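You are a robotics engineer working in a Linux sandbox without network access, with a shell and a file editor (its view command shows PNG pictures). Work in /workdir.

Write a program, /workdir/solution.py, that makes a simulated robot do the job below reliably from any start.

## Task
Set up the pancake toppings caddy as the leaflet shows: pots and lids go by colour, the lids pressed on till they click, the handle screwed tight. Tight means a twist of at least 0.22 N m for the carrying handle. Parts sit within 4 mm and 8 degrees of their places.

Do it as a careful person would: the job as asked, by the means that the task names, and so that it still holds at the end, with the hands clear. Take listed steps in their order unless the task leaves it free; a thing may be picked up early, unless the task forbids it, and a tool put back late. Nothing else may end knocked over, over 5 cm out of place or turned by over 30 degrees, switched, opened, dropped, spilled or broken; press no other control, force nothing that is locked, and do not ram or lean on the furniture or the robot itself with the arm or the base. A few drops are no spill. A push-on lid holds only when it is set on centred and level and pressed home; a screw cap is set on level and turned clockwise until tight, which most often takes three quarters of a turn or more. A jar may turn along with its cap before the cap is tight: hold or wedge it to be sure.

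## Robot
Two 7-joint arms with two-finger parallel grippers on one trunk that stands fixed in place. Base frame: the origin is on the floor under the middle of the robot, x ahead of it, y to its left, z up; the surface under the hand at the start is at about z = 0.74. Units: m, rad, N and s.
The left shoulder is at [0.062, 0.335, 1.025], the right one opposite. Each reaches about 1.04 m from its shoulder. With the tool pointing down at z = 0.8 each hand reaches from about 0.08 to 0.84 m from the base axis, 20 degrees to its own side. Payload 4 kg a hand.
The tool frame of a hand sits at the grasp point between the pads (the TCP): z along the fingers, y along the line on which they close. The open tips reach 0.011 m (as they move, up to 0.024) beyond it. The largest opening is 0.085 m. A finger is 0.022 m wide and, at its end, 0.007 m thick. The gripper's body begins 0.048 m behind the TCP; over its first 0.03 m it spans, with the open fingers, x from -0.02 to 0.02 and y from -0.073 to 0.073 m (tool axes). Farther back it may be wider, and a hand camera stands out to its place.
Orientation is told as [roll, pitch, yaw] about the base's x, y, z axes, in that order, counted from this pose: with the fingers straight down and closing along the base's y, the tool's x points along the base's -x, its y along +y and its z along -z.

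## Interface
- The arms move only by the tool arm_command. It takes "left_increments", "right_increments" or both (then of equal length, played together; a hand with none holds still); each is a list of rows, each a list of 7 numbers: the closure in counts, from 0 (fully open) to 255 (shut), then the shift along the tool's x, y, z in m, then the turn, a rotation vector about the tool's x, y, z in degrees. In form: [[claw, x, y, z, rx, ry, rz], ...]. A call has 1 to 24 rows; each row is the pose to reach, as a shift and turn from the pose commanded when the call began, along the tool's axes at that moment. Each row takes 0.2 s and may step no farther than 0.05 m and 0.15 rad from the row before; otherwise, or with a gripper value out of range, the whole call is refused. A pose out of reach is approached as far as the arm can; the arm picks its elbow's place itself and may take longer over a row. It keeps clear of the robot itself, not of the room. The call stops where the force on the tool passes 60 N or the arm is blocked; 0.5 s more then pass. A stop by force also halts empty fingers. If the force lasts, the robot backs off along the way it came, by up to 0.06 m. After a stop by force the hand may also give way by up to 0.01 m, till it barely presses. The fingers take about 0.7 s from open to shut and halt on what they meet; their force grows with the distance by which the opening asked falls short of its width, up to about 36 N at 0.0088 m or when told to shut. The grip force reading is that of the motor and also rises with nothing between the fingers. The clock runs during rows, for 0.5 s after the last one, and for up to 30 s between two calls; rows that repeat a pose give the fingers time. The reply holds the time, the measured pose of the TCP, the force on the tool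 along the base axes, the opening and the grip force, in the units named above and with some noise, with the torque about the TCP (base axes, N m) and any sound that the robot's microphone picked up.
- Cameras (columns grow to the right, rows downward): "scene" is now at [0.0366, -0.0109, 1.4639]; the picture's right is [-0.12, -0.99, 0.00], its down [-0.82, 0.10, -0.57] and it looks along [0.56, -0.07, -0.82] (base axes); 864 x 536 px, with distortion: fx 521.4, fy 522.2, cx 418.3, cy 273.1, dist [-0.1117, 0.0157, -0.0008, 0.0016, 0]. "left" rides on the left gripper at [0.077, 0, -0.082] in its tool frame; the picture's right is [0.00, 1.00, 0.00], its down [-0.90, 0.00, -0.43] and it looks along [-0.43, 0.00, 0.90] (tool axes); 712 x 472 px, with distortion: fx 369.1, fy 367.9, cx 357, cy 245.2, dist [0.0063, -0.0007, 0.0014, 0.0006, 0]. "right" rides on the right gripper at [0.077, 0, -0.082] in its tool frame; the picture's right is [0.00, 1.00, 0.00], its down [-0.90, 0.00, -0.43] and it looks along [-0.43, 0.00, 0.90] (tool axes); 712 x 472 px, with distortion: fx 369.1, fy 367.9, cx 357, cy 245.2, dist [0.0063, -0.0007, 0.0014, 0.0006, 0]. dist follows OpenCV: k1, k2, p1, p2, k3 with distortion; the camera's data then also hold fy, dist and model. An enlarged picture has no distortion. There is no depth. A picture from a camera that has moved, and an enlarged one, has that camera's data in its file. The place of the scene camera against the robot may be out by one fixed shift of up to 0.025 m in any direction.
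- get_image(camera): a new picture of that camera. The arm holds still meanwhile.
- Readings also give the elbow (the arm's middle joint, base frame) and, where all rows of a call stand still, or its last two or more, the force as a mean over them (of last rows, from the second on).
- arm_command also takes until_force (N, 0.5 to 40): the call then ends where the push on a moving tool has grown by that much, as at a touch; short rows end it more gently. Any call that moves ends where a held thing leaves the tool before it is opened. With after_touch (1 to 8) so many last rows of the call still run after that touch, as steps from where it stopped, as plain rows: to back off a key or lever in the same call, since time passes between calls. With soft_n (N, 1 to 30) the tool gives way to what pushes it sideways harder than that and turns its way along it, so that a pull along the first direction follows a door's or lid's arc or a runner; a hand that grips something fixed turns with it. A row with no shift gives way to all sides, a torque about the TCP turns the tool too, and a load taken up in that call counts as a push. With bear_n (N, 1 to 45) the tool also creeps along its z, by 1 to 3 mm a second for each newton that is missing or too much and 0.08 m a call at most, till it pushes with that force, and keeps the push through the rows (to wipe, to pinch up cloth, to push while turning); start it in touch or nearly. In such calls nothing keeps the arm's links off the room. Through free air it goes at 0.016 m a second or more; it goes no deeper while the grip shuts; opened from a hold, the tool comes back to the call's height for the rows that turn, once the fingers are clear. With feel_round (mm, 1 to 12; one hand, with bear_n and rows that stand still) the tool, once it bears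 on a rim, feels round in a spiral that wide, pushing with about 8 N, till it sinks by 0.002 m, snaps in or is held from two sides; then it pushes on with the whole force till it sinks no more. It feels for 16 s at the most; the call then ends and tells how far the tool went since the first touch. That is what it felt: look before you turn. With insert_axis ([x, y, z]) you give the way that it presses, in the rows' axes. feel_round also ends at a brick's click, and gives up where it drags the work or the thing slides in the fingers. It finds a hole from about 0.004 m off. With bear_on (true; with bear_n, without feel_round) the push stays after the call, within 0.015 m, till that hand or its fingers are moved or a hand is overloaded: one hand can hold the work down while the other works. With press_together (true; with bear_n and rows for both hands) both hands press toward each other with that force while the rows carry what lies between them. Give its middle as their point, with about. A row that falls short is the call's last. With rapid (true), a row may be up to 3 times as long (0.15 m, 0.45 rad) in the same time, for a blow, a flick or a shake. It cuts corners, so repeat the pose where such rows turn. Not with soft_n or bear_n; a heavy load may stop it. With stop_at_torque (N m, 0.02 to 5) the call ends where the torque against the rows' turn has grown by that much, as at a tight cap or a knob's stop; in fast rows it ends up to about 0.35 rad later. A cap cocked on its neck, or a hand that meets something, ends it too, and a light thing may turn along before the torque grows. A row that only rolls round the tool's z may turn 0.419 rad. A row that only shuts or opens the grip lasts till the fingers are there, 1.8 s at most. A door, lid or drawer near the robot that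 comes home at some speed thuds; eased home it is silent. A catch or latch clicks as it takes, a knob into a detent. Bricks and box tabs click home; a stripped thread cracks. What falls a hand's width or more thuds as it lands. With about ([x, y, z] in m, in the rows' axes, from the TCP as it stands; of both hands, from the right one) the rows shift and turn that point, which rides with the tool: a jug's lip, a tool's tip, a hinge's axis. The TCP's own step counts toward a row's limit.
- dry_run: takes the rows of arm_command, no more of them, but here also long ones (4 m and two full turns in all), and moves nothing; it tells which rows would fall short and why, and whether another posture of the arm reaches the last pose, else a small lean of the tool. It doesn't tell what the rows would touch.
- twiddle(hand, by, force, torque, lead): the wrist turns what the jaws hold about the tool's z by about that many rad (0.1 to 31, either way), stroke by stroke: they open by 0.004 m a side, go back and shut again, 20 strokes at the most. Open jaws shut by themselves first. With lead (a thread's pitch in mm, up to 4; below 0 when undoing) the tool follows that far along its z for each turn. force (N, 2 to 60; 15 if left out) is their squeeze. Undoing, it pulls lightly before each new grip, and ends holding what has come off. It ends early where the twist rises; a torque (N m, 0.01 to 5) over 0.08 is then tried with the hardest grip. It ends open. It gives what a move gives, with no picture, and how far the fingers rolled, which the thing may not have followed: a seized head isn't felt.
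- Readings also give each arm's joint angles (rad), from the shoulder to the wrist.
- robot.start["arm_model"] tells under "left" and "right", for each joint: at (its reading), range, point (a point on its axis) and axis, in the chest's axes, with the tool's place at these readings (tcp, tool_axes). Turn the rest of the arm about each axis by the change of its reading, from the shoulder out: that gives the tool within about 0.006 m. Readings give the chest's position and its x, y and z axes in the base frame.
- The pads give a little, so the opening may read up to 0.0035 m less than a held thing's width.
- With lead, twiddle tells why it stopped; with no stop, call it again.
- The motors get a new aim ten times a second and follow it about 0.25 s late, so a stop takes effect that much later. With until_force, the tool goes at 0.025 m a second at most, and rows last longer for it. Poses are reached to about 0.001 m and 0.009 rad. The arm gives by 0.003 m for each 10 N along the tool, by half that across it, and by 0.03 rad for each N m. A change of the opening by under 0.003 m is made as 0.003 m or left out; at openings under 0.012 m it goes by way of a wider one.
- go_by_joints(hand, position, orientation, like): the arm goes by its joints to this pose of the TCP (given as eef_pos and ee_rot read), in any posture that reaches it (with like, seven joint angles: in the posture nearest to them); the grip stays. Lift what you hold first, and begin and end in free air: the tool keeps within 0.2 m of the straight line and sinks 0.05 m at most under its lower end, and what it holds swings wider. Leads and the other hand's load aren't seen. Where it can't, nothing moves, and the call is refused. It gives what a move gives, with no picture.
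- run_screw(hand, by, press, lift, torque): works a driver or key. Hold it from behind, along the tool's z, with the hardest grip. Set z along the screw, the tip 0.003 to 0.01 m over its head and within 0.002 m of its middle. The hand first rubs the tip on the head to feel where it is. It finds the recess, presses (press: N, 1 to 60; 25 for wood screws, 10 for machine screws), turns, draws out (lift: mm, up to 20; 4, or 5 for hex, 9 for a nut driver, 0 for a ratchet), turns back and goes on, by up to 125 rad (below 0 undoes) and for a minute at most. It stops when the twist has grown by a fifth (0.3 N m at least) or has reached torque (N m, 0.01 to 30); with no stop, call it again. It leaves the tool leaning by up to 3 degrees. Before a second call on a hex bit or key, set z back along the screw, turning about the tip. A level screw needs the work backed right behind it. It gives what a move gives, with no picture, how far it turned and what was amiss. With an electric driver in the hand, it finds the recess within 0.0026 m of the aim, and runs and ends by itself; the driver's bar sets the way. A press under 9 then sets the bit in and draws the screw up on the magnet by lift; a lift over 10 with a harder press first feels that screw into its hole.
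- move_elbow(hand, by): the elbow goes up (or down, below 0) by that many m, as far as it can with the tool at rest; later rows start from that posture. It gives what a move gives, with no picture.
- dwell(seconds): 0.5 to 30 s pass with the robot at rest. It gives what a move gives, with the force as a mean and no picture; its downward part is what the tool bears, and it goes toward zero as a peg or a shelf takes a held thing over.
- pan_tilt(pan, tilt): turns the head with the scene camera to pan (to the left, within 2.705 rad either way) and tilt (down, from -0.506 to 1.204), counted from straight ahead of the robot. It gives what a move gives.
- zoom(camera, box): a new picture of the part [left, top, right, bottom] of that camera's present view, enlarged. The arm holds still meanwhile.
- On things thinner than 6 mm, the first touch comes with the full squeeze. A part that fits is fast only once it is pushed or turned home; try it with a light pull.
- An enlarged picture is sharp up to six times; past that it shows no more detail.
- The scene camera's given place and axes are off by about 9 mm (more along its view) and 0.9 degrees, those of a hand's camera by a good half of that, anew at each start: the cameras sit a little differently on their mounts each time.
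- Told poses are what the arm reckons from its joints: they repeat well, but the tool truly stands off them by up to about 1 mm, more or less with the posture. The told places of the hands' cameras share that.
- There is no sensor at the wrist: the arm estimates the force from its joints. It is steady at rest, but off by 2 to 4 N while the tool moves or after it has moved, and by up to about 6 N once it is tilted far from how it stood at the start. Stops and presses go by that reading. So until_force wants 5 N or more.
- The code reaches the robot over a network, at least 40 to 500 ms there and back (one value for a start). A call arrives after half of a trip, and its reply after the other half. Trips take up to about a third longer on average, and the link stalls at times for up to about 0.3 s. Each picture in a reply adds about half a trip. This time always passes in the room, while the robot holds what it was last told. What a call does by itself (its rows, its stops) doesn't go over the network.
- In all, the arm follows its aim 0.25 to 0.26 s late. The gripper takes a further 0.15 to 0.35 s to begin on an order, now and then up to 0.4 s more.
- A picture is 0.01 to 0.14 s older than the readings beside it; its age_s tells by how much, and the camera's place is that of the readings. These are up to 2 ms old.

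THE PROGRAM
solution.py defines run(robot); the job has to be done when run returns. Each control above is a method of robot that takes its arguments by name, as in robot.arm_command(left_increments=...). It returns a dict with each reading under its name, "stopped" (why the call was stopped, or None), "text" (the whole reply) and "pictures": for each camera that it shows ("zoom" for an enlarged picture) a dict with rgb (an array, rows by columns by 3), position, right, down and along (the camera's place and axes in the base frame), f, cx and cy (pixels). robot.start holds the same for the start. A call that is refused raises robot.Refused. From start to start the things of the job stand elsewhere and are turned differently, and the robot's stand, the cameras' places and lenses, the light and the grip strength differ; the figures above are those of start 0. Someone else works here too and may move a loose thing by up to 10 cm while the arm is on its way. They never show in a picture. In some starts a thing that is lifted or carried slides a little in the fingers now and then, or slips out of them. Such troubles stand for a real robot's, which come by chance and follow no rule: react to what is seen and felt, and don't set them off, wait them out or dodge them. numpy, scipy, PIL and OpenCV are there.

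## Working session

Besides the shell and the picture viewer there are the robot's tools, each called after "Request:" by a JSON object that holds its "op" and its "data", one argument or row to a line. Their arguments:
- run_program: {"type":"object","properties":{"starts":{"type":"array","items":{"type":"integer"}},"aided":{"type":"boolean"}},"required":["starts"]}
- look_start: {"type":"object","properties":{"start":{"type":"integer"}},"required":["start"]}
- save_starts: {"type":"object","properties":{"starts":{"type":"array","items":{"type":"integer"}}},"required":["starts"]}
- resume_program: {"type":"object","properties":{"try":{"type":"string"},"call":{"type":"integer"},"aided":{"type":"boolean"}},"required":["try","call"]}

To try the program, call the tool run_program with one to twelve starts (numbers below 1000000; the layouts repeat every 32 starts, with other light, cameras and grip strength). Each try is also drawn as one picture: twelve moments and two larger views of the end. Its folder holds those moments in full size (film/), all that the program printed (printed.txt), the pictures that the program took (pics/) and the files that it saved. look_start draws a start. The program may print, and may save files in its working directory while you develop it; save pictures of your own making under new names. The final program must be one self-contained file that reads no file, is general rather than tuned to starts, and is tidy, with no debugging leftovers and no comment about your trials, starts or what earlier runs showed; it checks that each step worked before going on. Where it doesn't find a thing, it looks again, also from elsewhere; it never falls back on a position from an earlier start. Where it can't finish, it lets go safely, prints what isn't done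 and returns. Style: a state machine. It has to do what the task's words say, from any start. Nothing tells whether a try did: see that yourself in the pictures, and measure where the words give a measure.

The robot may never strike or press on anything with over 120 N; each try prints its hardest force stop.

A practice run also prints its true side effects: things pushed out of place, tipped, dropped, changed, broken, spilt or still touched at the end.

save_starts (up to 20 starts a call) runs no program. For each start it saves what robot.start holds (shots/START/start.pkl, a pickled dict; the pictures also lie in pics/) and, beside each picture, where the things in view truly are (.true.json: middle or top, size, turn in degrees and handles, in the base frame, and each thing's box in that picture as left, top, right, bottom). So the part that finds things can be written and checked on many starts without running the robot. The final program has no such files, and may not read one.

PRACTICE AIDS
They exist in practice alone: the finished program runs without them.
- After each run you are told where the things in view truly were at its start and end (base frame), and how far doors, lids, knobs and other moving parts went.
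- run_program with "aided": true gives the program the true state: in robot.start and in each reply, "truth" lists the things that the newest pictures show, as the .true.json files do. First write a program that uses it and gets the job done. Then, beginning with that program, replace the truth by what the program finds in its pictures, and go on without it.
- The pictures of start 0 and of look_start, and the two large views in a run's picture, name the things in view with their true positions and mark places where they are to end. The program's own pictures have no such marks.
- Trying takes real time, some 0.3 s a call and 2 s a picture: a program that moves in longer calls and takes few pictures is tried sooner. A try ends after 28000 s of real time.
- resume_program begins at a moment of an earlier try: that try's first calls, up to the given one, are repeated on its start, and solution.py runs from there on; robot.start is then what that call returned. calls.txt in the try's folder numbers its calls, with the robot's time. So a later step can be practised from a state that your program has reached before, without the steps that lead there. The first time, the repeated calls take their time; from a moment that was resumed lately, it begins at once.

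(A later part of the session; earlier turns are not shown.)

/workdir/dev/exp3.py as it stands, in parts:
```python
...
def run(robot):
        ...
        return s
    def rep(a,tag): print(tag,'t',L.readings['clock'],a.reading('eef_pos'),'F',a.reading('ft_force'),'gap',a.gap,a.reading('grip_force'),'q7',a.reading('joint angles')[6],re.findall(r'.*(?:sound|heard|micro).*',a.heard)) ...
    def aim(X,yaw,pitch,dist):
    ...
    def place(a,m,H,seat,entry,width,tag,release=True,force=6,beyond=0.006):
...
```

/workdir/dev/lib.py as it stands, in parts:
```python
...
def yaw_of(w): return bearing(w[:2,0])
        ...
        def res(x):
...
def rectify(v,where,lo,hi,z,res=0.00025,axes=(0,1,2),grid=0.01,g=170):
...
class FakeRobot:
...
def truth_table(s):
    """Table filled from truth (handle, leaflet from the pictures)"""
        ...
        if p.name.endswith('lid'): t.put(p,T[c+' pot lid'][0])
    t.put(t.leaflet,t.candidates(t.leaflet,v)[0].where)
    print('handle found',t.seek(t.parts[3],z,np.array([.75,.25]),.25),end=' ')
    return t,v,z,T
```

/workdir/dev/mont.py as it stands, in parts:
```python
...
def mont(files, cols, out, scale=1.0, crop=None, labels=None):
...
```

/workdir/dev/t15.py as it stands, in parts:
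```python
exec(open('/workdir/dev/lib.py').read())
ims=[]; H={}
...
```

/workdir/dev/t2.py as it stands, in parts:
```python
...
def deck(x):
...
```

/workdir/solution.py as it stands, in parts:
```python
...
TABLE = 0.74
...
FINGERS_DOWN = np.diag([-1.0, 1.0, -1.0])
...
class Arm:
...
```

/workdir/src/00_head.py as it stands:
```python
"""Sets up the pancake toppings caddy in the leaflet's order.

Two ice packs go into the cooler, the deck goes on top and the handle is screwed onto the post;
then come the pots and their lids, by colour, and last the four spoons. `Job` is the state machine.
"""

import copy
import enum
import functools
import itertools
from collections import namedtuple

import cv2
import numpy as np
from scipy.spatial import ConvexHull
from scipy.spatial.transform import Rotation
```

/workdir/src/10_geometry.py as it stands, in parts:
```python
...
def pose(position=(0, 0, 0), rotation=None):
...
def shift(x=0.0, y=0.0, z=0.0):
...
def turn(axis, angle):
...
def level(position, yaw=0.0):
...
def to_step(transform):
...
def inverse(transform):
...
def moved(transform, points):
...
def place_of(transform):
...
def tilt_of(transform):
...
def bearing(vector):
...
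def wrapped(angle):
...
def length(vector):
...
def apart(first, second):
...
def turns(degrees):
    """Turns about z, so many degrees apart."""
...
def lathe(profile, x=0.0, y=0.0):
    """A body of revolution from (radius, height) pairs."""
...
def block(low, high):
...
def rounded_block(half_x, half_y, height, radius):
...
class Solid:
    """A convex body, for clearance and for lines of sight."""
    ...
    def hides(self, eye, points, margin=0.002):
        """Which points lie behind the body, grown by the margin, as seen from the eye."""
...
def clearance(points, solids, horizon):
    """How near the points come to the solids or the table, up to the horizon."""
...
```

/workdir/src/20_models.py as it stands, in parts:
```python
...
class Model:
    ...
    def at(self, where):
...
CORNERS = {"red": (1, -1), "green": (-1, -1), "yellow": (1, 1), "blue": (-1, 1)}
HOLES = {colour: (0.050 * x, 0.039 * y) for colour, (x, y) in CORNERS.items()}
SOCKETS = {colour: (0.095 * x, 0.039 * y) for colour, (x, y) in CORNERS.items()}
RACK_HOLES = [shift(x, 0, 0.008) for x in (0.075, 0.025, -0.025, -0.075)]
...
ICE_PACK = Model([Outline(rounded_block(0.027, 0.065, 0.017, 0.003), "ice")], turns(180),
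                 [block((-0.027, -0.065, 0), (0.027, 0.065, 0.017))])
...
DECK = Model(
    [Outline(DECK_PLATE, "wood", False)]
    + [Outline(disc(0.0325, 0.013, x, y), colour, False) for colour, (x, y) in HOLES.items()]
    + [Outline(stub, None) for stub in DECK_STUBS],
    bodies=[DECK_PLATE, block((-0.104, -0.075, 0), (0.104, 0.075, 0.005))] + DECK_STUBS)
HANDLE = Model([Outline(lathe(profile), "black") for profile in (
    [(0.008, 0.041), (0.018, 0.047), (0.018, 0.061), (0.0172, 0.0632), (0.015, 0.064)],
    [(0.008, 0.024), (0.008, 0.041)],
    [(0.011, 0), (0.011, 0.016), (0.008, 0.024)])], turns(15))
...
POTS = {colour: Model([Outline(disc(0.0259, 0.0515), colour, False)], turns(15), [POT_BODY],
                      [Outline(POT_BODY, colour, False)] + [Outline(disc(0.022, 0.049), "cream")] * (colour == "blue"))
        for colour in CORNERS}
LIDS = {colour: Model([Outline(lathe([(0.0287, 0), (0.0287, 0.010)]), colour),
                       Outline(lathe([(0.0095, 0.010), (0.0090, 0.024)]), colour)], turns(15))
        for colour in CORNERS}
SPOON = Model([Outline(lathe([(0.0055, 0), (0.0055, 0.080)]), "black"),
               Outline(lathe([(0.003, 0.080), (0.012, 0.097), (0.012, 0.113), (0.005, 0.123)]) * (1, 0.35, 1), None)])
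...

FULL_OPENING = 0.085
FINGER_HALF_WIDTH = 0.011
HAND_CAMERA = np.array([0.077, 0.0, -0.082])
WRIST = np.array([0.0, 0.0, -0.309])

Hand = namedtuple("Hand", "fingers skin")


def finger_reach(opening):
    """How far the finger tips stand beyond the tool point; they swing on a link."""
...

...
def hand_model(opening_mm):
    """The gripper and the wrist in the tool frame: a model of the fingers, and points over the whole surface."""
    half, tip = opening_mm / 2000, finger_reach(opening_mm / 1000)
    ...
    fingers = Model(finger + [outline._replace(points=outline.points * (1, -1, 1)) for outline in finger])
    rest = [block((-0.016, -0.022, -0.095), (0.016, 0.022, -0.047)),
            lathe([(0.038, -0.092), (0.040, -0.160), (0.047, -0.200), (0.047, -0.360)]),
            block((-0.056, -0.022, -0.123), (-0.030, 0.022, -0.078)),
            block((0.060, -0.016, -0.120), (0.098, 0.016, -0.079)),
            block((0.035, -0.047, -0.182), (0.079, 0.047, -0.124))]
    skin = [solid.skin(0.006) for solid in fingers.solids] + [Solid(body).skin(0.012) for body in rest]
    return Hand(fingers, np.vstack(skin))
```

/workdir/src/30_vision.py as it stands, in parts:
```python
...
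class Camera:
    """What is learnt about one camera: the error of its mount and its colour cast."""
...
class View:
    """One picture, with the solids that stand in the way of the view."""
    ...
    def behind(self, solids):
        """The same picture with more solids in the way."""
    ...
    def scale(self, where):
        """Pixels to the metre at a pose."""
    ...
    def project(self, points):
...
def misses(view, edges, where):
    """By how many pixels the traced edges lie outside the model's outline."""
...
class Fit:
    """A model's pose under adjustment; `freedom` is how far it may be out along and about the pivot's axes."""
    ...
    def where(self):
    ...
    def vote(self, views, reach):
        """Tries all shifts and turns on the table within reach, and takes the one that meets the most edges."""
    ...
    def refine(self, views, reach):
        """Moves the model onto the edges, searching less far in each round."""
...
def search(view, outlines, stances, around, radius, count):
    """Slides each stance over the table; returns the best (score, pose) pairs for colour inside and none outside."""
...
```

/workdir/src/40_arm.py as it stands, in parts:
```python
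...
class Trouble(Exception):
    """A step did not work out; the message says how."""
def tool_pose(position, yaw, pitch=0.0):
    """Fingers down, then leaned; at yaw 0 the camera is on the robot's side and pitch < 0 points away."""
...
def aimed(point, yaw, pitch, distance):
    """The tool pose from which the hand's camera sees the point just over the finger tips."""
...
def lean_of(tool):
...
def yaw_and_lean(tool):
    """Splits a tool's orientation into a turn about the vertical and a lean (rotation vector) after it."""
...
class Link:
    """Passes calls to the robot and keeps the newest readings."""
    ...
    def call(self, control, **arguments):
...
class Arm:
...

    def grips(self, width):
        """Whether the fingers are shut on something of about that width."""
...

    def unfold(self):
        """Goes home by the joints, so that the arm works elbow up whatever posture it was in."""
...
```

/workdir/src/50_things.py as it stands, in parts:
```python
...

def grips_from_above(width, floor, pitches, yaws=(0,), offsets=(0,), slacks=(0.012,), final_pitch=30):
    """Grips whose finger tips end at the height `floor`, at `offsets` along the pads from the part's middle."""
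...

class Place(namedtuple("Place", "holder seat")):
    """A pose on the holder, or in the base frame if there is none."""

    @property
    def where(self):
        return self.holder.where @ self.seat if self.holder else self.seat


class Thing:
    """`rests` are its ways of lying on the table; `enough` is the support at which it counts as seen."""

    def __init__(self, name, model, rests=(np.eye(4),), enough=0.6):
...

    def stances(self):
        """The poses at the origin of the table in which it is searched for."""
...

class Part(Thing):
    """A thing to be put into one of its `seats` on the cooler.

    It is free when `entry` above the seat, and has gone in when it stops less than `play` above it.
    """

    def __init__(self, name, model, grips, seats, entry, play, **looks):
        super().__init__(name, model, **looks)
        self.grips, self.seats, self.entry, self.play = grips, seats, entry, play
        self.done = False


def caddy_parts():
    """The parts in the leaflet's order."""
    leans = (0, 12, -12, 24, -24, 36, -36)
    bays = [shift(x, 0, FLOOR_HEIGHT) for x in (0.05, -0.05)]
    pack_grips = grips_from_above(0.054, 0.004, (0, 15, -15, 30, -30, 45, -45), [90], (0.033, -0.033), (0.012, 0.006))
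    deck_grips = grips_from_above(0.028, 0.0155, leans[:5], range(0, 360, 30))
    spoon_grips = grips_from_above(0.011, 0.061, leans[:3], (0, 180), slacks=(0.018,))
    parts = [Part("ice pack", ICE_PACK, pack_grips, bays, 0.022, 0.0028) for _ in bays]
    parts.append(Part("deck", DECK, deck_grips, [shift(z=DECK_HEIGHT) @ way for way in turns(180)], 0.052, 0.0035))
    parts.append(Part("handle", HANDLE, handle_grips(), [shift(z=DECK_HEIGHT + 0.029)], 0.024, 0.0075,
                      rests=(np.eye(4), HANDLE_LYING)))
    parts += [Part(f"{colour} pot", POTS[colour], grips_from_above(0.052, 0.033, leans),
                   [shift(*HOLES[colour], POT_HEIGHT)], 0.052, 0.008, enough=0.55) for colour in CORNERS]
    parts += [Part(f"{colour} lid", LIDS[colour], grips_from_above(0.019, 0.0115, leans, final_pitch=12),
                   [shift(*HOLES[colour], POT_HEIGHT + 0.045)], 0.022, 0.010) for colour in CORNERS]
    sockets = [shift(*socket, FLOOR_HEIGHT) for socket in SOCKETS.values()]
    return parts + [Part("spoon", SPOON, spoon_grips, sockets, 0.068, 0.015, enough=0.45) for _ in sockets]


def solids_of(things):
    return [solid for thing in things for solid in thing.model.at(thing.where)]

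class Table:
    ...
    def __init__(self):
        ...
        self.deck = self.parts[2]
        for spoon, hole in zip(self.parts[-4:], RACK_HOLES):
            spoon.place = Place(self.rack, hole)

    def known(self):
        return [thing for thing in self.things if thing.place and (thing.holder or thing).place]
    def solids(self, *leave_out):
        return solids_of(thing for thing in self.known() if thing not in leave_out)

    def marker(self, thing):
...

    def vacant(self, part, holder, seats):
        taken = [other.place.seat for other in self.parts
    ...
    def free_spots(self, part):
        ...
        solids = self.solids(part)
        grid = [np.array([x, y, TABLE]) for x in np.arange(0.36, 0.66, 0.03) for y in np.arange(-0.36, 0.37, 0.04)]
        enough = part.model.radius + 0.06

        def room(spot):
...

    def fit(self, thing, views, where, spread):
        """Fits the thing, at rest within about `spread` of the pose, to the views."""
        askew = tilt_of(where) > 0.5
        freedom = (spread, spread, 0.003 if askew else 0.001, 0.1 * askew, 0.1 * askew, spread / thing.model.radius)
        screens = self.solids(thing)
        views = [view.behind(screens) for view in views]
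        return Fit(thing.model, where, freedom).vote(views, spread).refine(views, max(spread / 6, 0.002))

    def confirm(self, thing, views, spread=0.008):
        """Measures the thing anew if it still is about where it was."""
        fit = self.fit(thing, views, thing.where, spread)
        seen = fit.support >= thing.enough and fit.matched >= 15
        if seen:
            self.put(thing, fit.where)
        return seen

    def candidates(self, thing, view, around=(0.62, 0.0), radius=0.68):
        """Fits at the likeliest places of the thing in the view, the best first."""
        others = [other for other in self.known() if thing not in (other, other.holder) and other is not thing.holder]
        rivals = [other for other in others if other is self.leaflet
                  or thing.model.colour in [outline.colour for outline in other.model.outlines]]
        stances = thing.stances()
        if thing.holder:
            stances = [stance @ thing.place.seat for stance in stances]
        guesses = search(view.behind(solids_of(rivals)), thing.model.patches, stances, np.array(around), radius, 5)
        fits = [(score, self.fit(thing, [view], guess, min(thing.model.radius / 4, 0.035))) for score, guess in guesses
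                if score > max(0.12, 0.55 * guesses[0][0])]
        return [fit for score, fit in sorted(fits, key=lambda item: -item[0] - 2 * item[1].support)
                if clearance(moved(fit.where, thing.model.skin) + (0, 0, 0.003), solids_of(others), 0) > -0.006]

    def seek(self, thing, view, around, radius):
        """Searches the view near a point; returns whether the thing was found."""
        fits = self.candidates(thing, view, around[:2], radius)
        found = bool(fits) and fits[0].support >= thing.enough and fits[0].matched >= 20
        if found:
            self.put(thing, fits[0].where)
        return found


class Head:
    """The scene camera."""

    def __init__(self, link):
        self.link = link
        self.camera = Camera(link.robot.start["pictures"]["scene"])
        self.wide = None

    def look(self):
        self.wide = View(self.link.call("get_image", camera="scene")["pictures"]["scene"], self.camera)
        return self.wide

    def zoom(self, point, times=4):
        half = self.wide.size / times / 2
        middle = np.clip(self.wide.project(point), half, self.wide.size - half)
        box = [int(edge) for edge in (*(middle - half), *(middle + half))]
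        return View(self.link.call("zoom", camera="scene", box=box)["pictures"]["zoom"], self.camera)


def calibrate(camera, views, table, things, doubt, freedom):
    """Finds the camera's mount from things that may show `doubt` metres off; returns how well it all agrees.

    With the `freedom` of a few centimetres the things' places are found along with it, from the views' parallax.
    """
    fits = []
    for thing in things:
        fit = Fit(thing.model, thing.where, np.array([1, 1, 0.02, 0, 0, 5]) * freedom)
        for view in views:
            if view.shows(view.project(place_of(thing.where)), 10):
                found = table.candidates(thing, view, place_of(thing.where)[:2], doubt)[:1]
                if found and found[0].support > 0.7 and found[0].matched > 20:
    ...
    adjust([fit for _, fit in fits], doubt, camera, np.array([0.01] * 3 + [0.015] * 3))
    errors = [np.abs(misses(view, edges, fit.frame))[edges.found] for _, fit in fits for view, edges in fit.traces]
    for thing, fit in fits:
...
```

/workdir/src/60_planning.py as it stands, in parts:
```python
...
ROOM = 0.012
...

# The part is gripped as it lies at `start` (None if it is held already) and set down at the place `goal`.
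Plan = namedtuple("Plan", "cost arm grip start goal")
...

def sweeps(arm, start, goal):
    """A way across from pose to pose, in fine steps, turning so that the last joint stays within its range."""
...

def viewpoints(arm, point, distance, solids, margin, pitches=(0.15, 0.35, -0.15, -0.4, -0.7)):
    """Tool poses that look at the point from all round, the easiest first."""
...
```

View /tmp/a.png

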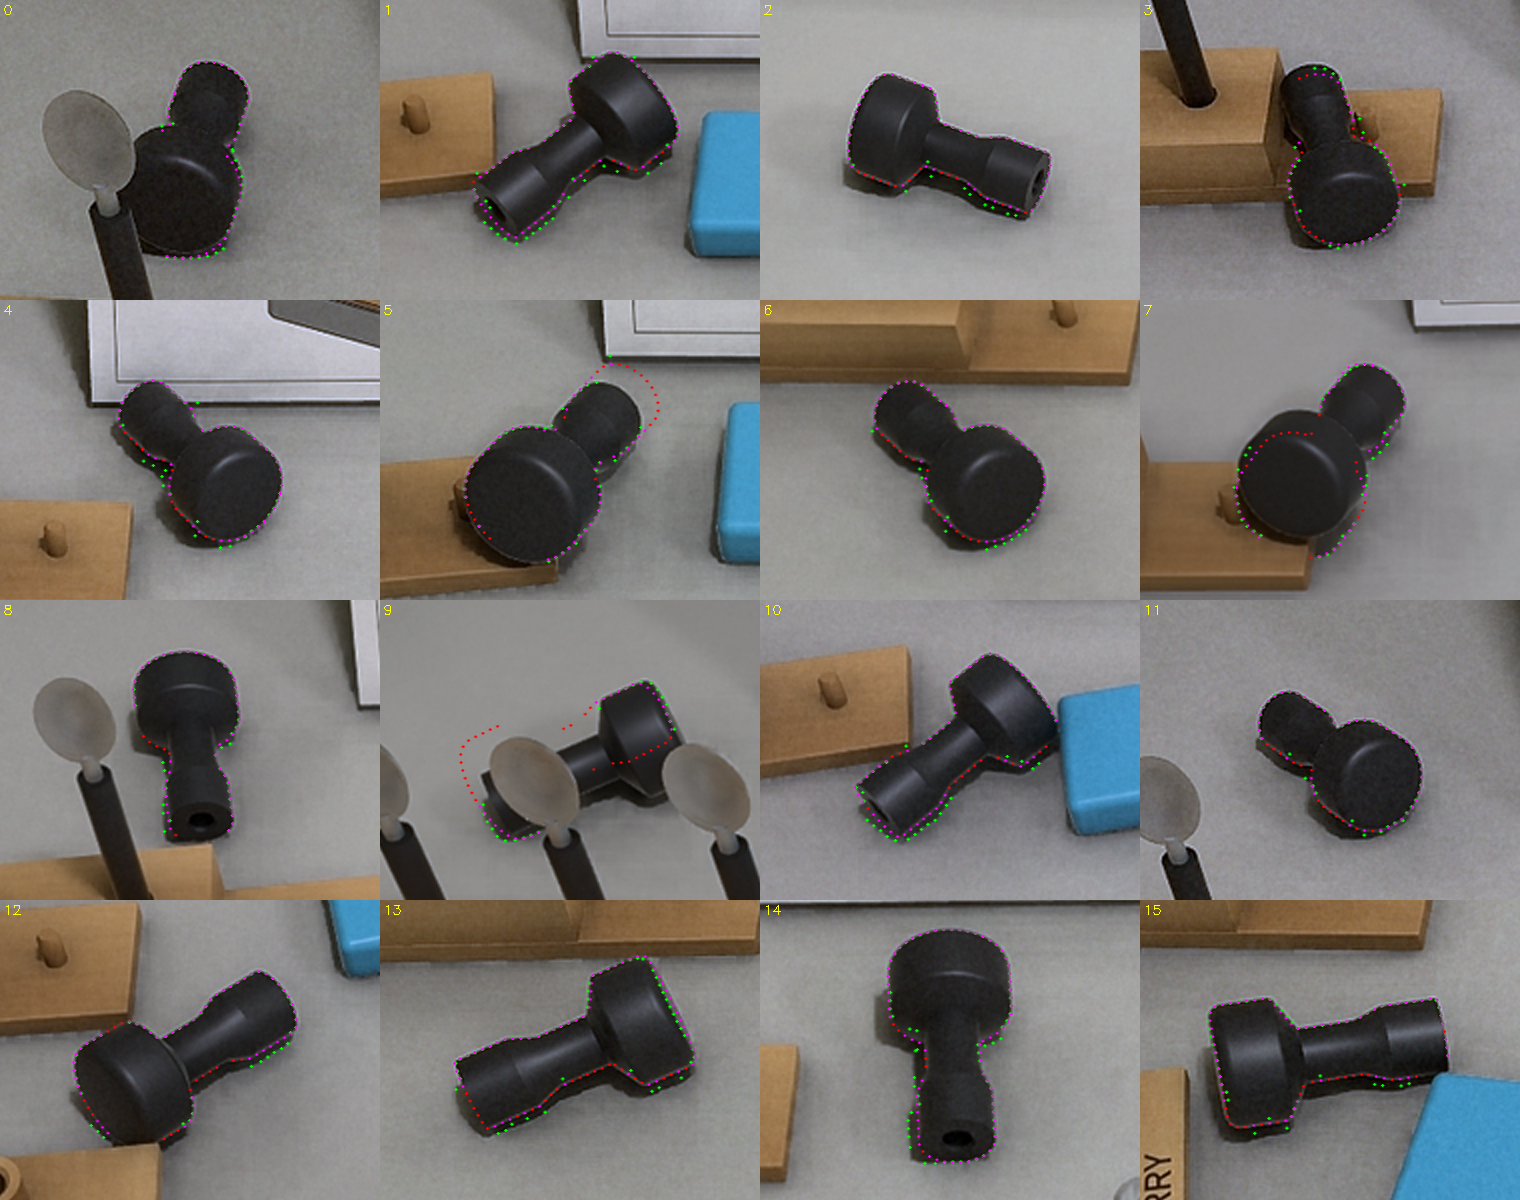

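```bash
cd /workdir && python3 - <<'EOF'
p='dev/lib.py'; s=open(p).read()
s=s.replace('''    print('handle found',t.seek(t.parts[3],z,np.array([.75,.25]),.25),end=' ')
''','''    t.put(t.parts[3],pickle.load(open('/workdir/dev/handles.pkl','rb'))[s])
''')
s+='''
def set_tool(arm,tool,opening=None):
    r=arm.link.readings; r[arm.name+'_eef_pos']=place_of(tool).tolist(); r[arm.name+'_ee_rot']=Rotation.from_matrix(tool[:3,:3]@FINGERS_DOWN).as_euler('xyz').tolist()
    q=list(r[arm.name+'_joint angles']); q[6]=arm.posture(tool)[2]; r[arm.name+'_joint angles']=q
    if opening is not None: r[arm.name+'_finger_gap']=opening
def desc(tool): return 'y%.0f/l%.0f'%(np.degrees(wrapped(yaw_and_lean(tool)[0])),np.degrees(lean_of(tool)))
'''
open(p,'w').write(s)
EOF
python3 - <<'EOF'
import pickle
exec(open('/workdir/dev/lib.py').read())
H=pickle.load(open('/workdir/dev/handles.pkl','rb'))
H[9]=level((0.805,0.30,TABLE),np.radians(-50))@HANDLE_LYING
for s in (3,5,7): H[s]=shift(z=0.006)@H[s]
pickle.dump(H,open('/workdir/dev/handles.pkl','wb'))
EOF
cat > dev/t18.py <<'EOF'
exec(open('/workdir/dev/lib.py').read())
import time
for s in map(int,sys.argv[1:]):
    t,v,z,T=truth_table(s); L=Link(FakeRobot(s)); arms=[Arm(L,n) for n in('left','right')]; out=[]; tmax=0
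    for a in arms: set_tool(a,a.home)
    for part in t.parts:
        for k in range(4):
            t0=time.process_time()
            try: p=plan_transfer(t,arms,part,t.vacant(part,t.cooler,part.seats))
            except Trouble as e: out.append('!!'+str(e)); break
            dt=time.process_time()-t0; tmax=max(tmax,dt)
            a=p.arm; pick=p.start@p.grip.tool; put=p.goal.where@p.grip.tool; txt='%s:%s%.1f %s>%s'%(part.name[0]+part.name[-3:],a.name[0].upper(),p.cost,desc(pick),desc(put))
            try:
                set_tool(a,a.tool,p.grip.width+p.grip.slack)
                over=a.in_reach(shift(z=0.07)@pick); route(a,over,a.hand.skin,t.solids())
                set_tool(a,pick,p.grip.width); body=np.vstack([a.hand.skin,moved(inverse(p.grip.tool),part.model.skin)])
                set_tool(a,shift(z=0.02 if not part.holder else part.entry)@pick)
                route(a,shift(z=part.entry)@put,body,t.solids(part))
            except Trouble as e: txt+=' !!'+str(e)
            set_tool(a,shift(z=0.07)@put)
            part.place=p.goal; out.append(txt)
            if p.goal.holder is t.cooler and p.grip.final: part.done=True; break
        if part is t.deck and part.done:
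            t.cooler.place=Place(None,t.cooler.where@part.place.seat@shift(z=-DECK_HEIGHT)); part.place=Place(t.cooler,shift(z=DECK_HEIGHT))
    print(s,'%.1fs'%tmax,' | '.join(out))
EOF
python3 dev/t18.py 0 2 3 > /tmp/a.txt 2>&1 & python3 dev/t18.py 9 14 7 > /tmp/b.txt 2>&1; wait; cat /tmp/a.txt /tmp/b.txt
```

```text
0 0.5s iack:L2.7 y88/l15>y90/l15 | iack:R1.1 y-92/l0>y-90/l0 | deck:L0.0 y148/l0>y150/l0 | !!no grip gets the handle to its place | rpot:R0.2 y176/l0>y-165/l0 | gpot:R0.2 y-179/l0>y-150/l0 | ypot:R0.2 y-159/l0>y-150/l0 | bpot:R0.2 y-175/l0>y150/l0 | rlid:R1.0 y-178/l0>y-150/l0 | glid:R1.0 y172/l0>y-150/l0 | ylid:L1.6 y106/l0>y135/l0 | blid:R1.0 y170/l0>y-150/l0 | soon:L0.6 y-94/l0>y-180/l0 | soon:L0.6 y-94/l0>y-180/l0 | soon:L0.9 y-94/l0>y-180/l0 | soon:L1.8 y-94/l12>y-180/l12
2 2.7s iack:R3.4 y-86/l0>y-82/l0 | !!no grip gets the ice pack to its place | deck:L0.0 y-162/l0>y128/l0 | hdle:L11.5 y-116/l32>y-165/l55 | hdle:R0.0 y-165/l0>y-142/l0 | rpot:R0.2 y-148/l0>y-172/l0 | gpot:R1.4 y-154/l12>y-142/l12 | ypot:R0.5 y-158/l0>y-142/l0 | bpot:R0.8 y-170/l0>y158/l0 | rlid:L1.0 y132/l0>y143/l0 | glid:R1.0 y173/l0>y-142/l0 | ylid:R1.3 y-161/l0>y-142/l0 | blid:R7.5 y174/l24>y-120/l24 | blid:L1.0 y165/l0>y143/l0 | soon:L0.2 y90/l0>y-172/l0 | soon:L0.2 y90/l0>y-172/l0 | soon:L0.2 y90/l0>y-172/l0 | soon:L0.2 y90/l0>y-172/l0
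3 2.2s iack:L1.3 y90/l0>y168/l0 | iack:R1.4 y-90/l0>y168/l0 | deck:L0.1 y108/l0>y168/l0 | hdle:R9.2 y-150/l55>y-135/l30 | hdle:R0.0 y-135/l0>y-147/l0 | rpot:R0.3 y-179/l0>y-147/l0 | gpot:R0.2 y-133/l0>y-102/l0 | ypot:R0.2 y-173/l0>y-72/l0 | bpot:R0.2 y-179/l0>y-147/l0 | rlid:L1.0 y113/l0>y168/l0 | glid:R1.0 y165/l0>y168/l0 | ylid:R1.0 y-170/l0>y-117/l0 | blid:R7.9 y175/l24>y-135/l24 | blid:L1.0 y165/l0>y168/l0 | soon:L0.9 y-87/l0>y78/l0 | soon:L0.8 y-87/l0>y78/l0 | soon:L0.8 y-87/l0>y78/l0 | soon:L2.5 y-87/l12>y78/l12
9 2.5s iack:L1.0 y90/l0>y174/l0 | iack:R3.0 y-92/l15>y174/l15 | deck:L0.1 y-154/l0>y84/l0 | hdle:L17.0 y130/l18>y60/l18 | hdle:R9.4 y60/l27>y-180/l55 | hdle:L0.0 y-180/l0>y144/l0 | rpot:R0.2 y-177/l0>y-141/l0 | gpot:R0.2 y-170/l0>y-96/l0 | ypot:R0.2 y-161/l0>y129/l0 | bpot:R6.8 y-157/l24>y-120/l24 | bpot:L0.2 y-180/l0>y-141/l0 | rlid:R1.0 y-155/l0>y-141/l0 | glid:R1.0 y-174/l0>y-111/l0 | ylid:R1.0 y-155/l0>y174/l0 | blid:R2.2 y-180/l12>y-141/l12 | soon:L0.2 y87/l0>y84/l0 | soon:L0.2 y87/l0>y84/l0 | soon:L0.2 y87/l0>y84/l0 | soon:L0.9 y87/l0>y84/l0
14 2.3s !!no grip gets the ice pack to its place | iack:R1.1 y-94/l0>y-180/l0 | deck:L0.0 y140/l0>y150/l0 | hdle:L14.5 y-176/l2>y60/l0 | hdle:R9.1 y60/l40>y-105/l42 | hdle:L0.0 y-180/l0>y135/l0 | rpot:R0.2 y168/l0>y-135/l0 | gpot:R0.2 y-167/l0>y135/l0 | ypot:R0.2 y-166/l0>y135/l0 | bpot:R2.8 y179/l24>y-120/l24 | rlid:R1.0 y-166/l0>y-150/l0 | glid:R1.0 y170/l0>y-180/l0 | ylid:R1.0 y-170/l0>y-180/l0 | blid:R1.0 y165/l0>y-150/l0 | soon:L0.3 y-92/l0>y90/l0 | soon:L0.2 y-92/l0>y90/l0 | soon:L0.7 y-92/l0>y90/l0 | soon:L2.0 y-92/l12>y90/l12
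7 2.5s iack:L2.7 y93/l0>y116/l0 | iack:L0.7 y92/l0>y116/l0 | deck:L0.0 y-168/l0>y116/l0 | hdle:L14.5 y164/l0>y120/l0 | hdle:L8.9 y-60/l27>y75/l55 | hdle:L0.0 y150/l0>y131/l0 | rpot:R0.2 y177/l0>y-154/l0 | gpot:R0.2 y-171/l0>y-139/l0 | ypot:R0.2 y-173/l0>y-124/l0 | bpot:R0.9 y-173/l0>y176/l0 | rlid:R1.0 y-164/l0>y-139/l0 | glid:R1.0 y174/l0>y-139/l0 | ylid:R1.0 y168/l0>y-139/l0 | blid:R1.0 y176/l0>y-139/l0 | soon:L0.2 y-90/l0>y-154/l0 | soon:L0.2 y-90/l0>y-154/l0 | soon:L0.2 y-90/l0>y-154/l0 | soon:L0.2 y-90/l0>y-154/l0
```

```bash
cd /workdir && cat > dev/t19.py <<'EOF'
exec(open('/workdir/dev/lib.py').read())
ims=[]
for s,i in ((0,3),(2,0),(2,1),(14,0),(11,3),(8,3)):
    t,v,z,T=truth_table(s); L=Link(FakeRobot(s)); arms=[Arm(L,n) for n in('left','right')]; part=t.parts[i]
    if i!=1: ims.append(rectify(v,np.eye(4),(.5,-.3),(1.0,.6),TABLE+.01,res=0.0013,grid=0.1))
    if i==3:
        for p in t.parts[:3]: p.place=Place(t.cooler,p.seats[0])
    if (s,i)==(2,1): t.parts[0].place=Place(t.cooler,t.parts[0].seats[0])
    solids=t.solids(part); res=[]
    for a in arms:
        for g in part.grips:
            for k,w in enumerate(part.model.alike):
                tool=part.where@w@g.tool; st=a.posture(tool)
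                if a.strain(tool)<np.inf or (st[0]<.735 and lean_of(tool)<1.2 and st[1]<2.1):
                    skin=hand_model(round((g.width+g.slack)*1000)).skin
                    rooms=[clearance(moved(shift(z=h)@tool,skin),solids,0.012) for h in (0,.015,.035,.06,.09)]
                    res.append((min(rooms),a.name,desc(tool),g.width,g.slack,np.round(st,2),'%.1f'%a.strain(shift(z=.025)@tool),(np.array(rooms)*1000).round()))
    print(s,part.name,place_of(part.where),len(res),'leaflet',place_of(t.leaflet.where),np.degrees(yaw_of(t.leaflet.where)).round())
    for r in sorted(res,key=lambda r:-r[0])[:5]: print('   ',*r[1:])
mont(ims,5,'/tmp/a.png',0.85)
EOF
python3 dev/t19.py
```

```text
0 handle [0.8677 0.2289 0.7517] 88 leaflet [ 0.7931 -0.0734  0.7401] -0.0
    left y1/l21 0.036 0.012 [ 0.67  0.88 -3.  ] inf [ 2. -2. -2. 12. 12.]
    left y2/l32 0.036 0.012 [ 0.6   0.41 -2.73] 3.2 [-2. -2. -1. 12. 12.]
    left y177/l16 0.036 0.012 [ 0.67  0.89 -0.11] 0.8 [-2. -2.  2. 12. 12.]
    left y-7/l21 0.036 0.012 [0.68 0.98 2.83] inf [ 0. -2. -0. 12. 12.]
    left y-3/l29 0.036 0.012 [0.6  0.39 2.94] inf [-1. -3.  0. 12. 12.]
2 ice pack [ 0.708 -0.039  0.74 ] 60 leaflet [0.8469 0.0339 0.7402] -4.0
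    right y94/l30 0.054 0.006 [ 0.68  1.11 -1.48] 2.2 [ 8.  9. 12. 12. 12.]
    right y-86/l30 0.054 0.006 [0.68 1.11 1.66] 1.7 [ 8.  9. 12. 12. 12.]
    right y-86/l45 0.054 0.006 [0.67 1.15 1.93] 2.5 [ 7.  9. 12. 12. 12.]
    right y-86/l15 0.054 0.006 [0.7  1.2  1.37] 1.2 [ 7. 10. 12. 12. 12.]
    right y94/l15 0.054 0.006 [ 0.7   1.2  -1.77] 1.5 [ 6. 10. 12. 12. 12.]
2 ice pack [ 0.785 -0.03   0.74 ] 8 leaflet [0.8469 0.0339 0.7402] -4.0
    left y90/l45 0.054 0.012 [0.73 1.37 1.58] inf [12. 12. 12. 12. 12.]
    left y90/l45 0.054 0.006 [0.73 1.37 1.58] inf [12. 12. 12. 12. 12.]
    left y-90/l45 0.054 0.012 [ 0.73  1.37 -1.56] inf [12. 12. 12. 12. 12.]
    left y-90/l45 0.054 0.006 [ 0.73  1.37 -1.56] inf [12. 12. 12. 12. 12.]
    right y90/l45 0.054 0.012 [ 0.73  1.4  -1.47] inf [-8.  2.  8. 12. 12.]
14 ice pack [0.898 0.244 0.74 ] 0 leaflet [ 0.7936 -0.0574  0.74  ] -1.0
11 handle [0.8538 0.2823 0.7505] 94 leaflet [ 0.8051 -0.0398  0.7401] 0.0
    left y46/l15 0.036 0.012 [0.7  1.09 2.38] 1.6 [12. 12. 12. 12. 12.]
    left y-134/l15 0.036 0.012 [ 0.7   1.09 -0.76] 1.2 [12. 12. 12. 12. 12.]
    left y-136/l13 0.036 0.012 [ 0.71  1.23 -1.02] 1.4 [11. 12. 12. 12. 12.]
    left y44/l13 0.036 0.012 [0.71 1.23 2.12] 1.7 [10. 12. 12. 12. 12.]
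    left y48/l20 0.036 0.012 [0.65 0.72 2.14] 1.4 [ 9. 12. 12. 12. 12.]
8 handle [0.7328 0.2376 0.7515] 106 leaflet [ 0.8027 -0.0208  0.7401] -0.0
    left y-170/l15 0.036 0.012 [ 0.72  1.37 -0.13] inf [12. 12. 12. 12. 12.]
    left y-168/l17 0.036 0.012 [ 0.65  0.79 -0.47] 0.9 [10. 12. 12. 12. 12.]
    left y-168/l22 0.036 0.012 [ 0.62  0.63 -0.04] 1.2 [ 6. 12. 12. 12. 12.]
    left y10/l15 0.036 0.012 [0.72 1.37 3.01] inf [ 6.  9. 12. 12. 12.]
    left y-169/l23 0.036 0.012 [ 0.68  1.07 -0.67] 1.3 [ 5. 12. 12. 12. 12.]
```

View /tmp/a.png

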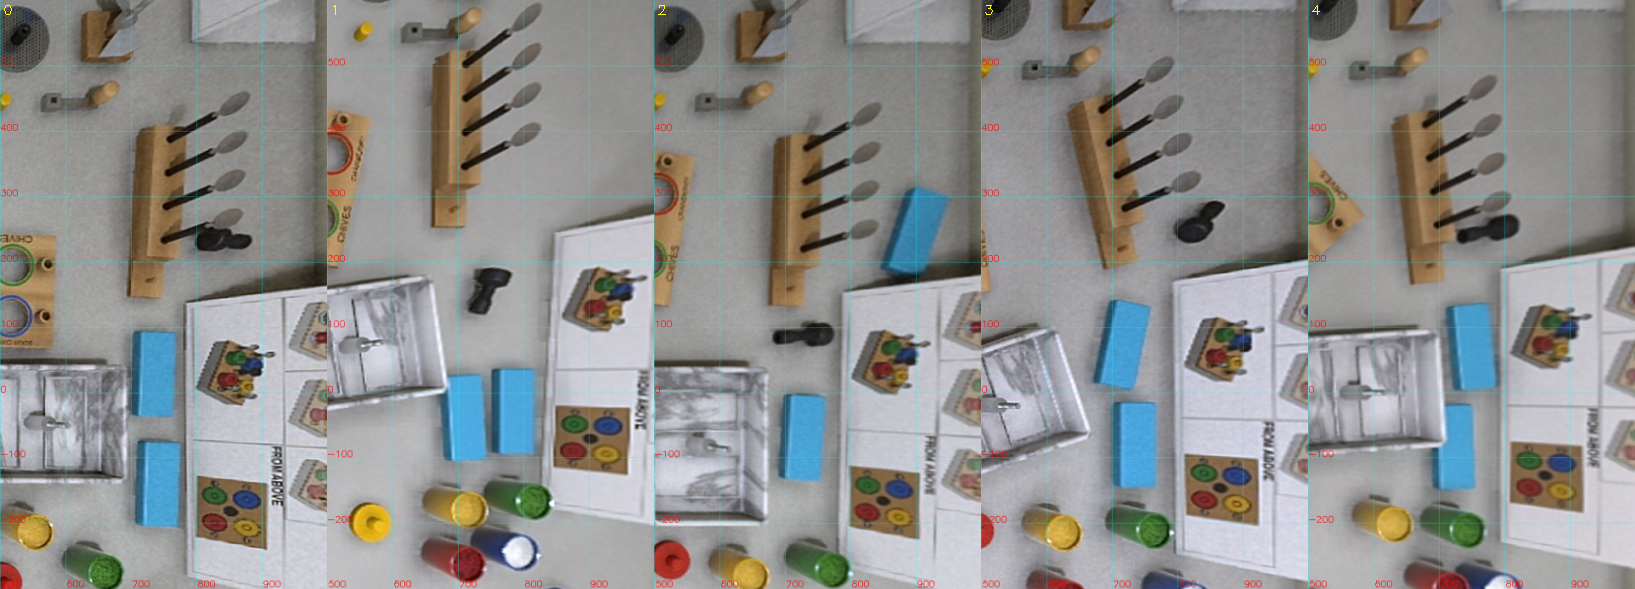

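```bash
cd /workdir && df -h /workdir | tail -1 && ls runs/011_start6 runs/011_start6/pics | head -30 && head -5 runs/011_start6/calls.txt && grep -n "spoon\|down\|seat err" runs/011_start6/printed.txt | tail -22 | cut -c1-200
```

```text
/dev/vda        252G  2.1G   80G   3% /
runs/011_start6:
calls.txt
data.pkl
film
film.png
pics
printed.txt
solution.py

runs/011_start6/pics:
213_left.json
213_left.png
214_left.json
214_left.png
215_right.json
215_right.png
225_scene.json
225_scene.png
227_right.json
227_right.png
229_right.json
229_right.png
237_right.json
237_right.png
239_right.json
239_right.png
246_right.json
246_right.png
250_right.json
250_right.png
1 5.7 s arm_command
2 9.9 s go_by_joints
3 12.0 s arm_command
4 16.4 s go_by_joints
5 17.7 s pan_tilt
14:  down t 425.6 [ 0.496  -0.003   0.8304] F [ 0.5 -1.3  0. ] gap 0.0522 32.8 q7 1.737 []
15:  seat err [ 0.6  0.9  2.5 -1.  -1.  -0.7]
23:  down t 452.1 [ 0.4921 -0.0017  0.8564] F [ 0.4  0.6 -1.5] gap 0.02 28.2 q7 1.731 []
24:  seat err [ 1.6  0.7  4.2 -5.  -7.   3.3]
45:  down t 489.3 [ 0.6081 -0.0651  0.83  ] F [-0.4  0.   0.5] gap 0.0514 33.7 q7 1.963 []
46:  seat err [ 0.2  0.4  2.8 -0.  -2.   1.3]
56:  down t 518.0 [ 0.6071 -0.0652  0.853 ] F [-0.5 -0.7  0.3] gap 0.02 28.9 q7 1.974 []
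57:  seat err [-0.1 -0.2 -2.  -2.   5.   0.3]
73:spoon [-8.  -0.5  0.   0.   0.  -0. ] sup 0.55 21
75:spoon gripped [-1.7 -0.8  0.   0.   0.   0. ] sup 0.42 16
76:spoon lifted [ 0.7  0.6  0.   5.7  7.1 -0.1] sup 0.36 14
78:spoon hover [  0.4   3.5  -0.  -55.9   4.1  -0.2] sup 0.10 5
80:  down t 561.1 [ 0.4524 -0.0093  0.8988] F [-2.7 -2.5  2. ] gap 0.0107 27.0 q7 1.984 []
81:  seat err [-1.1 -0.3 55.9 -2.   9.   4.4]
82:spoon placed [ 0.   0.4  0.  -0.   0.  -0. ] sup 0.04 1
83:spoon [-1.6 -0.4 -0.   0.   0.  -0. ] sup 0.41 15
85:spoon gripped [-0.2  0.6  0.  -0.  -0.   0. ] sup 0.28 11
86:spoon lifted [-0.3  0.1 -0.2  0.6 -3.4 -0.1] sup 0.30 12
89:spoon hover [  2.   -0.3  -0.8  17.9 -35.5  -0.4] sup 0.51 28
90:  down t 593.4 [ 0.6535 -0.0566  0.8423] F [ 0.3 -1.9  3.4] gap 0.0107 28.4 q7 2.384 []
91:  seat err [-0.7  0.9 -0.3  3.  -0.   1.4]
92:spoon placed [ 0.  -0.1 -0.3  0.   0.  -0. ] sup 0.21 7
```

```bash
cd /workdir && python3 - <<'EOF'
p='src/20_models.py'; s=open(p).read()
old=s[s.index('Hand = namedtuple'):s.index('def finger_reach')]
s=s.replace(old,'''Hand = namedtuple("Hand", "fingers solids skin")


''')
s=s.replace('''    """The gripper and the wrist in the tool frame: a model of the fingers, and points over the whole surface."""''','''    """The gripper and the wrist in the tool frame: the fingers' model, all solids, and points over their surface."""''')
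s=s.replace('''    rest = [block((-0.016, -0.022, -0.095), (0.016, 0.022, -0.047)),
            lathe([(0.038, -0.092), (0.040, -0.160), (0.047, -0.200), (0.047, -0.360)]),
            block((-0.056, -0.022, -0.123), (-0.030, 0.022, -0.078)),
            block((0.060, -0.016, -0.120), (0.098, 0.016, -0.079)),
            block((0.035, -0.047, -0.182), (0.079, 0.047, -0.124))]
    skin = [solid.skin(0.006) for solid in fingers.solids] + [Solid(body).skin(0.012) for body in rest]
    return Hand(fingers, np.vstack(skin))
''','''    skin = [solid.skin(0.006) for solid in fingers.solids] + [solid.skin(0.012) for solid in HAND_BODY]
    return Hand(fingers, fingers.solids + HAND_BODY, np.vstack(skin))
''')
s=s.replace('''Hand = namedtuple(''','''HAND_BODY = [Solid(body) for body in (
    block((-0.016, -0.022, -0.095), (0.016, 0.022, -0.047)),
    lathe([(0.038, -0.092), (0.040, -0.160), (0.047, -0.200), (0.047, -0.360)]),
    block((-0.056, -0.022, -0.123), (-0.030, 0.022, -0.078)),
    block((0.060, -0.016, -0.120), (0.098, 0.016, -0.079)),
    block((0.035, -0.047, -0.182), (0.079, 0.047, -0.124)))]

Hand = namedtuple(''')
s=s.replace('''WRIST = np.array([0.0, 0.0, -0.309])

''','''WRIST = np.array([0.0, 0.0, -0.309])
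''')
s=s.replace('''FULL_OPENING = 0.085
''','''# The wall, and the end of the table where other work stands.
SURROUNDINGS = [Solid(block((0.98, -1.0, TABLE), (1.2, 1.0, 1.6))), Solid(block((0.3, 0.62, TABLE), (1.0, 1.0, 0.95)))]

FULL_OPENING = 0.085
''')
open(p,'w').write(s)

p='src/40_arm.py'; s=open(p).read()
s=s.replace('''    def grips(self, width):''','''    def solids(self):
        """The hand and the arm's two long links, as they stand."""
        joints = [self.shoulder, self.reading("elbow"), moved(self.tool, WRIST)]
        ball = rounded_block(0.06, 0.06, 0.12, 0.06)[::5] - (0, 0, 0.06)
        return ([solid.at(self.tool) for solid in self.hand.solids]
                + [Solid(np.vstack([ball + near, ball + far])) for near, far in zip(joints, joints[1:])])

    def grips(self, width):''')
s=s.replace('''    def unfold(self):''','''    def rise(self, height):
        self.move([self.in_reach(shift(z=height * share) @ self.tool) for share in (0.1, 0.3, 0.6, 1)], step=0.03)

    def unfold(self):''')
open(p,'w').write(s)

p='src/50_things.py'; s=open(p).read()
old=s[s.index('def grips_from_above'):s.index('class Place(')]
s=s.replace(old,'''def grips_from_above(width, floor, pitches, yaws=(0,), offsets=(0,), slacks=(0.012,), rolls=(0,), final_pitch=30):
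    """Grips whose lowest finger tip ends at the height `floor`, at `offsets` along the pads from the part's middle."""
    grips = []
    for pitch, yaw, offset, slack, roll in itertools.product(
            np.radians(pitches), np.radians(yaws), offsets, slacks, np.radians(rolls)):
        height = floor + FINGER_HALF_WIDTH * abs(np.sin(pitch)) + width / 2 * abs(np.sin(roll))
        tips = level((0, 0, height), yaw) @ turn("x", roll) @ tool_pose((offset, 0, 0), 0, pitch)
        grips.append(Grip(tips @ shift(z=-finger_reach(width)), width, slack, 100 * max(0.012 - slack, 0),
                          abs(pitch) <= np.radians(final_pitch) and not roll))
    return grips


def handle_grips():
    """Along its axis for screwing; aslant on the head, or across the barrel, for when it lies."""
    def aslant(height, width, pitches, cost):
        tools = [tool_pose((0, 0, height), 0, side * pitch) for pitch in np.radians(pitches) for side in (1, -1)]
        return [Grip(tool @ shift(z=0.007 - finger_reach(width)), width, 0.012, cost, False) for tool in tools]

    return (grips_from_above(0.036, 0.046, [0]) + aslant(0.0545, 0.036, (30, 42, 55, 68, 82, 100, 118), 0)
            + aslant(0.008, 0.022, (62, 82, 100, 118), 1))


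''')
s=s.replace('''    pack_grips = grips_from_above(0.054, 0.004, (0, 15, -15, 30, -30, 45, -45), [90], (0.033, -0.033), (0.012, 0.006))
''','''    pack_grips = grips_from_above(0.054, 0.004, (0, 15, -15, 30, -30, 45, -45), [90], (0.033, -0.033), (0.012, 0.006),
                                  (0, 6, -6))
''')
s=s.replace('''        return solids_of(thing for thing in self.known() if thing not in leave_out)
''','''        return solids_of(thing for thing in self.known() if thing not in leave_out) + SURROUNDINGS
''')
s=s.replace('''for y in np.arange(-0.36, 0.37, 0.04)]
        enough''','''for y in np.arange(-0.36, 0.37, 0.04)
                if abs(y) + part.model.radius < 0.42]
        enough''')
old=s[s.index('    def fit(self, thing'):s.index('class Head:')]
s=s.replace(old,'''    def fit(self, thing, views, where, spread):
        """Fits the thing, at rest within about `spread` of the pose, to the views."""
        lying = tilt_of(where) > 0.5
        freedom = (spread, spread, 0.003 if lying else 0.001, 0.1 * lying, 0.1 * lying, spread / thing.model.radius)
        screens = self.solids(thing)
        views = [view.behind(screens) for view in views]
        return Fit(thing.model, where, freedom).vote(views, spread).refine(views, max(spread / 6, 0.002 + 0.004 * lying))

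    def confirm(self, thing, views, spread=0.008):
        """Measures the thing anew if it still is about where it was."""
        fit = self.fit(thing, views, thing.where, spread)
        if thing.shows_in(fit):
            self.put(thing, fit.where)
        return thing.shows_in(fit)

    def candidates(self, thing, views, around=(0.62, 0.0), radius=0.68):
        """Fits at the likeliest places of the thing in the views, the best first."""
        others = [other for other in self.known() if thing not in (other, other.holder) and other is not thing.holder]
        rivals = solids_of(other for other in others if other is self.leaflet
                           or thing.model.colour in [outline.colour for outline in other.model.outlines])
        stances = [stance @ thing.place.seat if thing.holder else stance for stance in thing.stances()]
        guesses = [guess for view in views
                   for guess in search(view.behind(rivals), thing.model.patches, stances, np.array(around[:2]), radius, 5)]
        least = max(0.12, 0.55 * max(score for score, _ in guesses))
        fits = [(score, self.fit(thing, views, where, min(thing.model.radius / 4, 0.035)))
                for score, where in guesses if score > least]
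        return [fit for score, fit in sorted(fits, key=lambda item: -item[0] - 2 * item[1].support)
                if clearance(moved(fit.where, thing.model.skin) + (0, 0, 0.004), solids_of(others), 0) > -0.006]

    def seek(self, thing, views, around, radius):
        """Searches the views near a point; returns whether the thing was found."""
        fits = [fit for fit in self.candidates(thing, views, around, radius) if thing.shows_in(fit)]
        if fits:
            self.put(thing, fits[0].where)
        return bool(fits)


''')
s=s.replace('''    def stances(self):''','''    @property
    def middle(self):
        return moved(self.where, self.model.middle)

    def shows_in(self, fit):
        return fit.support >= self.enough and fit.matched >= 15

    def stances(self):''')
s=s.replace('table.candidates(thing, view, place_of(thing.where)[:2], doubt)','table.candidates(thing, [view], place_of(thing.where), doubt)')
s=s.replace('''rests=(np.eye(4), HANDLE_LYING)))''','''rests=(np.eye(4), HANDLE_LYING), enough=0.45))''')
s=s.replace('0.052, 0.008, enough=0.55)','0.052, 0.008, enough=0.5)')
old=s[s.index('class Head:'):s.index('def calibrate(')]
s=s.replace(old,'''class Head:
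    """The scene camera."""

    def __init__(self, link, arms):
        self.link, self.arms = link, arms
        self.camera = Camera(link.robot.start["pictures"]["scene"])
        self.wide = None

    def view_of(self, picture):
        return View(picture, self.camera, [solid for arm in self.arms for solid in arm.solids()])

    def face(self, pan):
        self.link.call("pan_tilt", pan=pan, tilt=0.95)

    def look(self):
        self.wide = self.view_of(self.link.call("get_image", camera="scene")["pictures"]["scene"])
        return self.wide

    def zoom(self, point, radius):
        """An enlarged view of what lies within the radius of a point."""
        half = self.wide.size / 2 * np.clip(2.4 * radius * self.wide.scale(pose(point)) / self.wide.size[1], 0.2, 1)
        middle = np.clip(self.wide.project(point), half, self.wide.size - half)
        box = [int(edge) for edge in (*(middle - half), *(middle + half))]
        return self.view_of(self.link.call("zoom", camera="scene", box=box)["pictures"]["zoom"])


''')
open(p,'w').write(s)

p='src/60_planning.py'; s=open(p).read()
old=s[s.index('def viewpoints('):]
s=s.replace(old,'''def viewpoints(arm, point, distance, used, solids, margin):
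    """Tool poses with a clear view of the point: easy ones first, and those least like the `used` ones."""
    def novelty(tool, other):
        baseline = length(moved(tool, HAND_CAMERA) - moved(other, HAND_CAMERA)) / distance
        return min(baseline, 0.7) * 4 + min(length(to_step(inverse(other) @ tool)[3:]), 1.6)

    def cost(tool):
        swing = abs(arm.posture(tool)[2] - arm.reading("joint angles")[6])
        return arm.strain(tool) + 0.1 * swing - min((novelty(tool, other) for other in used), default=0)

    tools = [aimed(point, yaw, pitch, distance) for yaw in np.radians(np.arange(0, 360, 20))
             for pitch in (0.35, 0.15, -0.05, -0.25, -0.5, -0.75)]
    screens = [solid for solid in solids if solid.distance(np.array([point]), 0.01) > 0.005]
    for tool in sorted((tool for tool in tools if arm.strain(tool) < np.inf), key=cost):
        if (clearance(moved(tool, arm.hand.skin), solids, margin) >= margin
                and not any(screen.hides(moved(tool, HAND_CAMERA), np.array([point]))[0] for screen in screens)):
            yield tool
''')
open(p,'w').write(s)
EOF
cat > src/70_job.py <<'EOF'
# --------------------------------------------------------------------------------------
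# The job.
# --------------------------------------------------------------------------------------

HOVER = 0.07
SQUEEZE = 0.009
MOVED_AT_MOST = 0.14
TIGHT_TORQUE = 0.33
THREAD_PITCH_MM = 1.25
PRESS_LIMIT = 52
TROUBLES_PER_PART = 7


class State(enum.Enum):
    """Each state names the method of `Job` that works it and returns the next state."""

    CALIBRATE = "calibrate"
    SURVEY = "survey"
    CHOOSE = "choose"
    APPROACH = "approach"
    GRASP = "grasp"
    CARRY = "carry"
    INSERT = "insert"
    SCREW = "screw"
    PRESS = "press"
    RELEASE = "release"
    INSPECT = "inspect"
    RECOVER = "recover"
    GIVE_UP = "give_up"
    END = None


class Job:
    def __init__(self, robot):
        self.link = Link(robot)
        self.arms = [Arm(self.link, name) for name in ("left", "right")]
        self.head = Head(self.link, self.arms)
        self.table = Table()
        self.calibrated = False
        self.part = None        # the part being worked on
        self.plan = None        # its present move
        self.held = None        # its pose in the tool frame while it is in the hand
        self.troubles = Counter()

    def run(self):
        state = State.CALIBRATE
        while state is not State.END:
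            try:
                state = getattr(self, state.value)()
            except Trouble as trouble:
                print(f"{self.part.name if self.part else state.value}: {trouble}")
                self.troubles[self.part] += 1
                if state is State.GIVE_UP:
                    break
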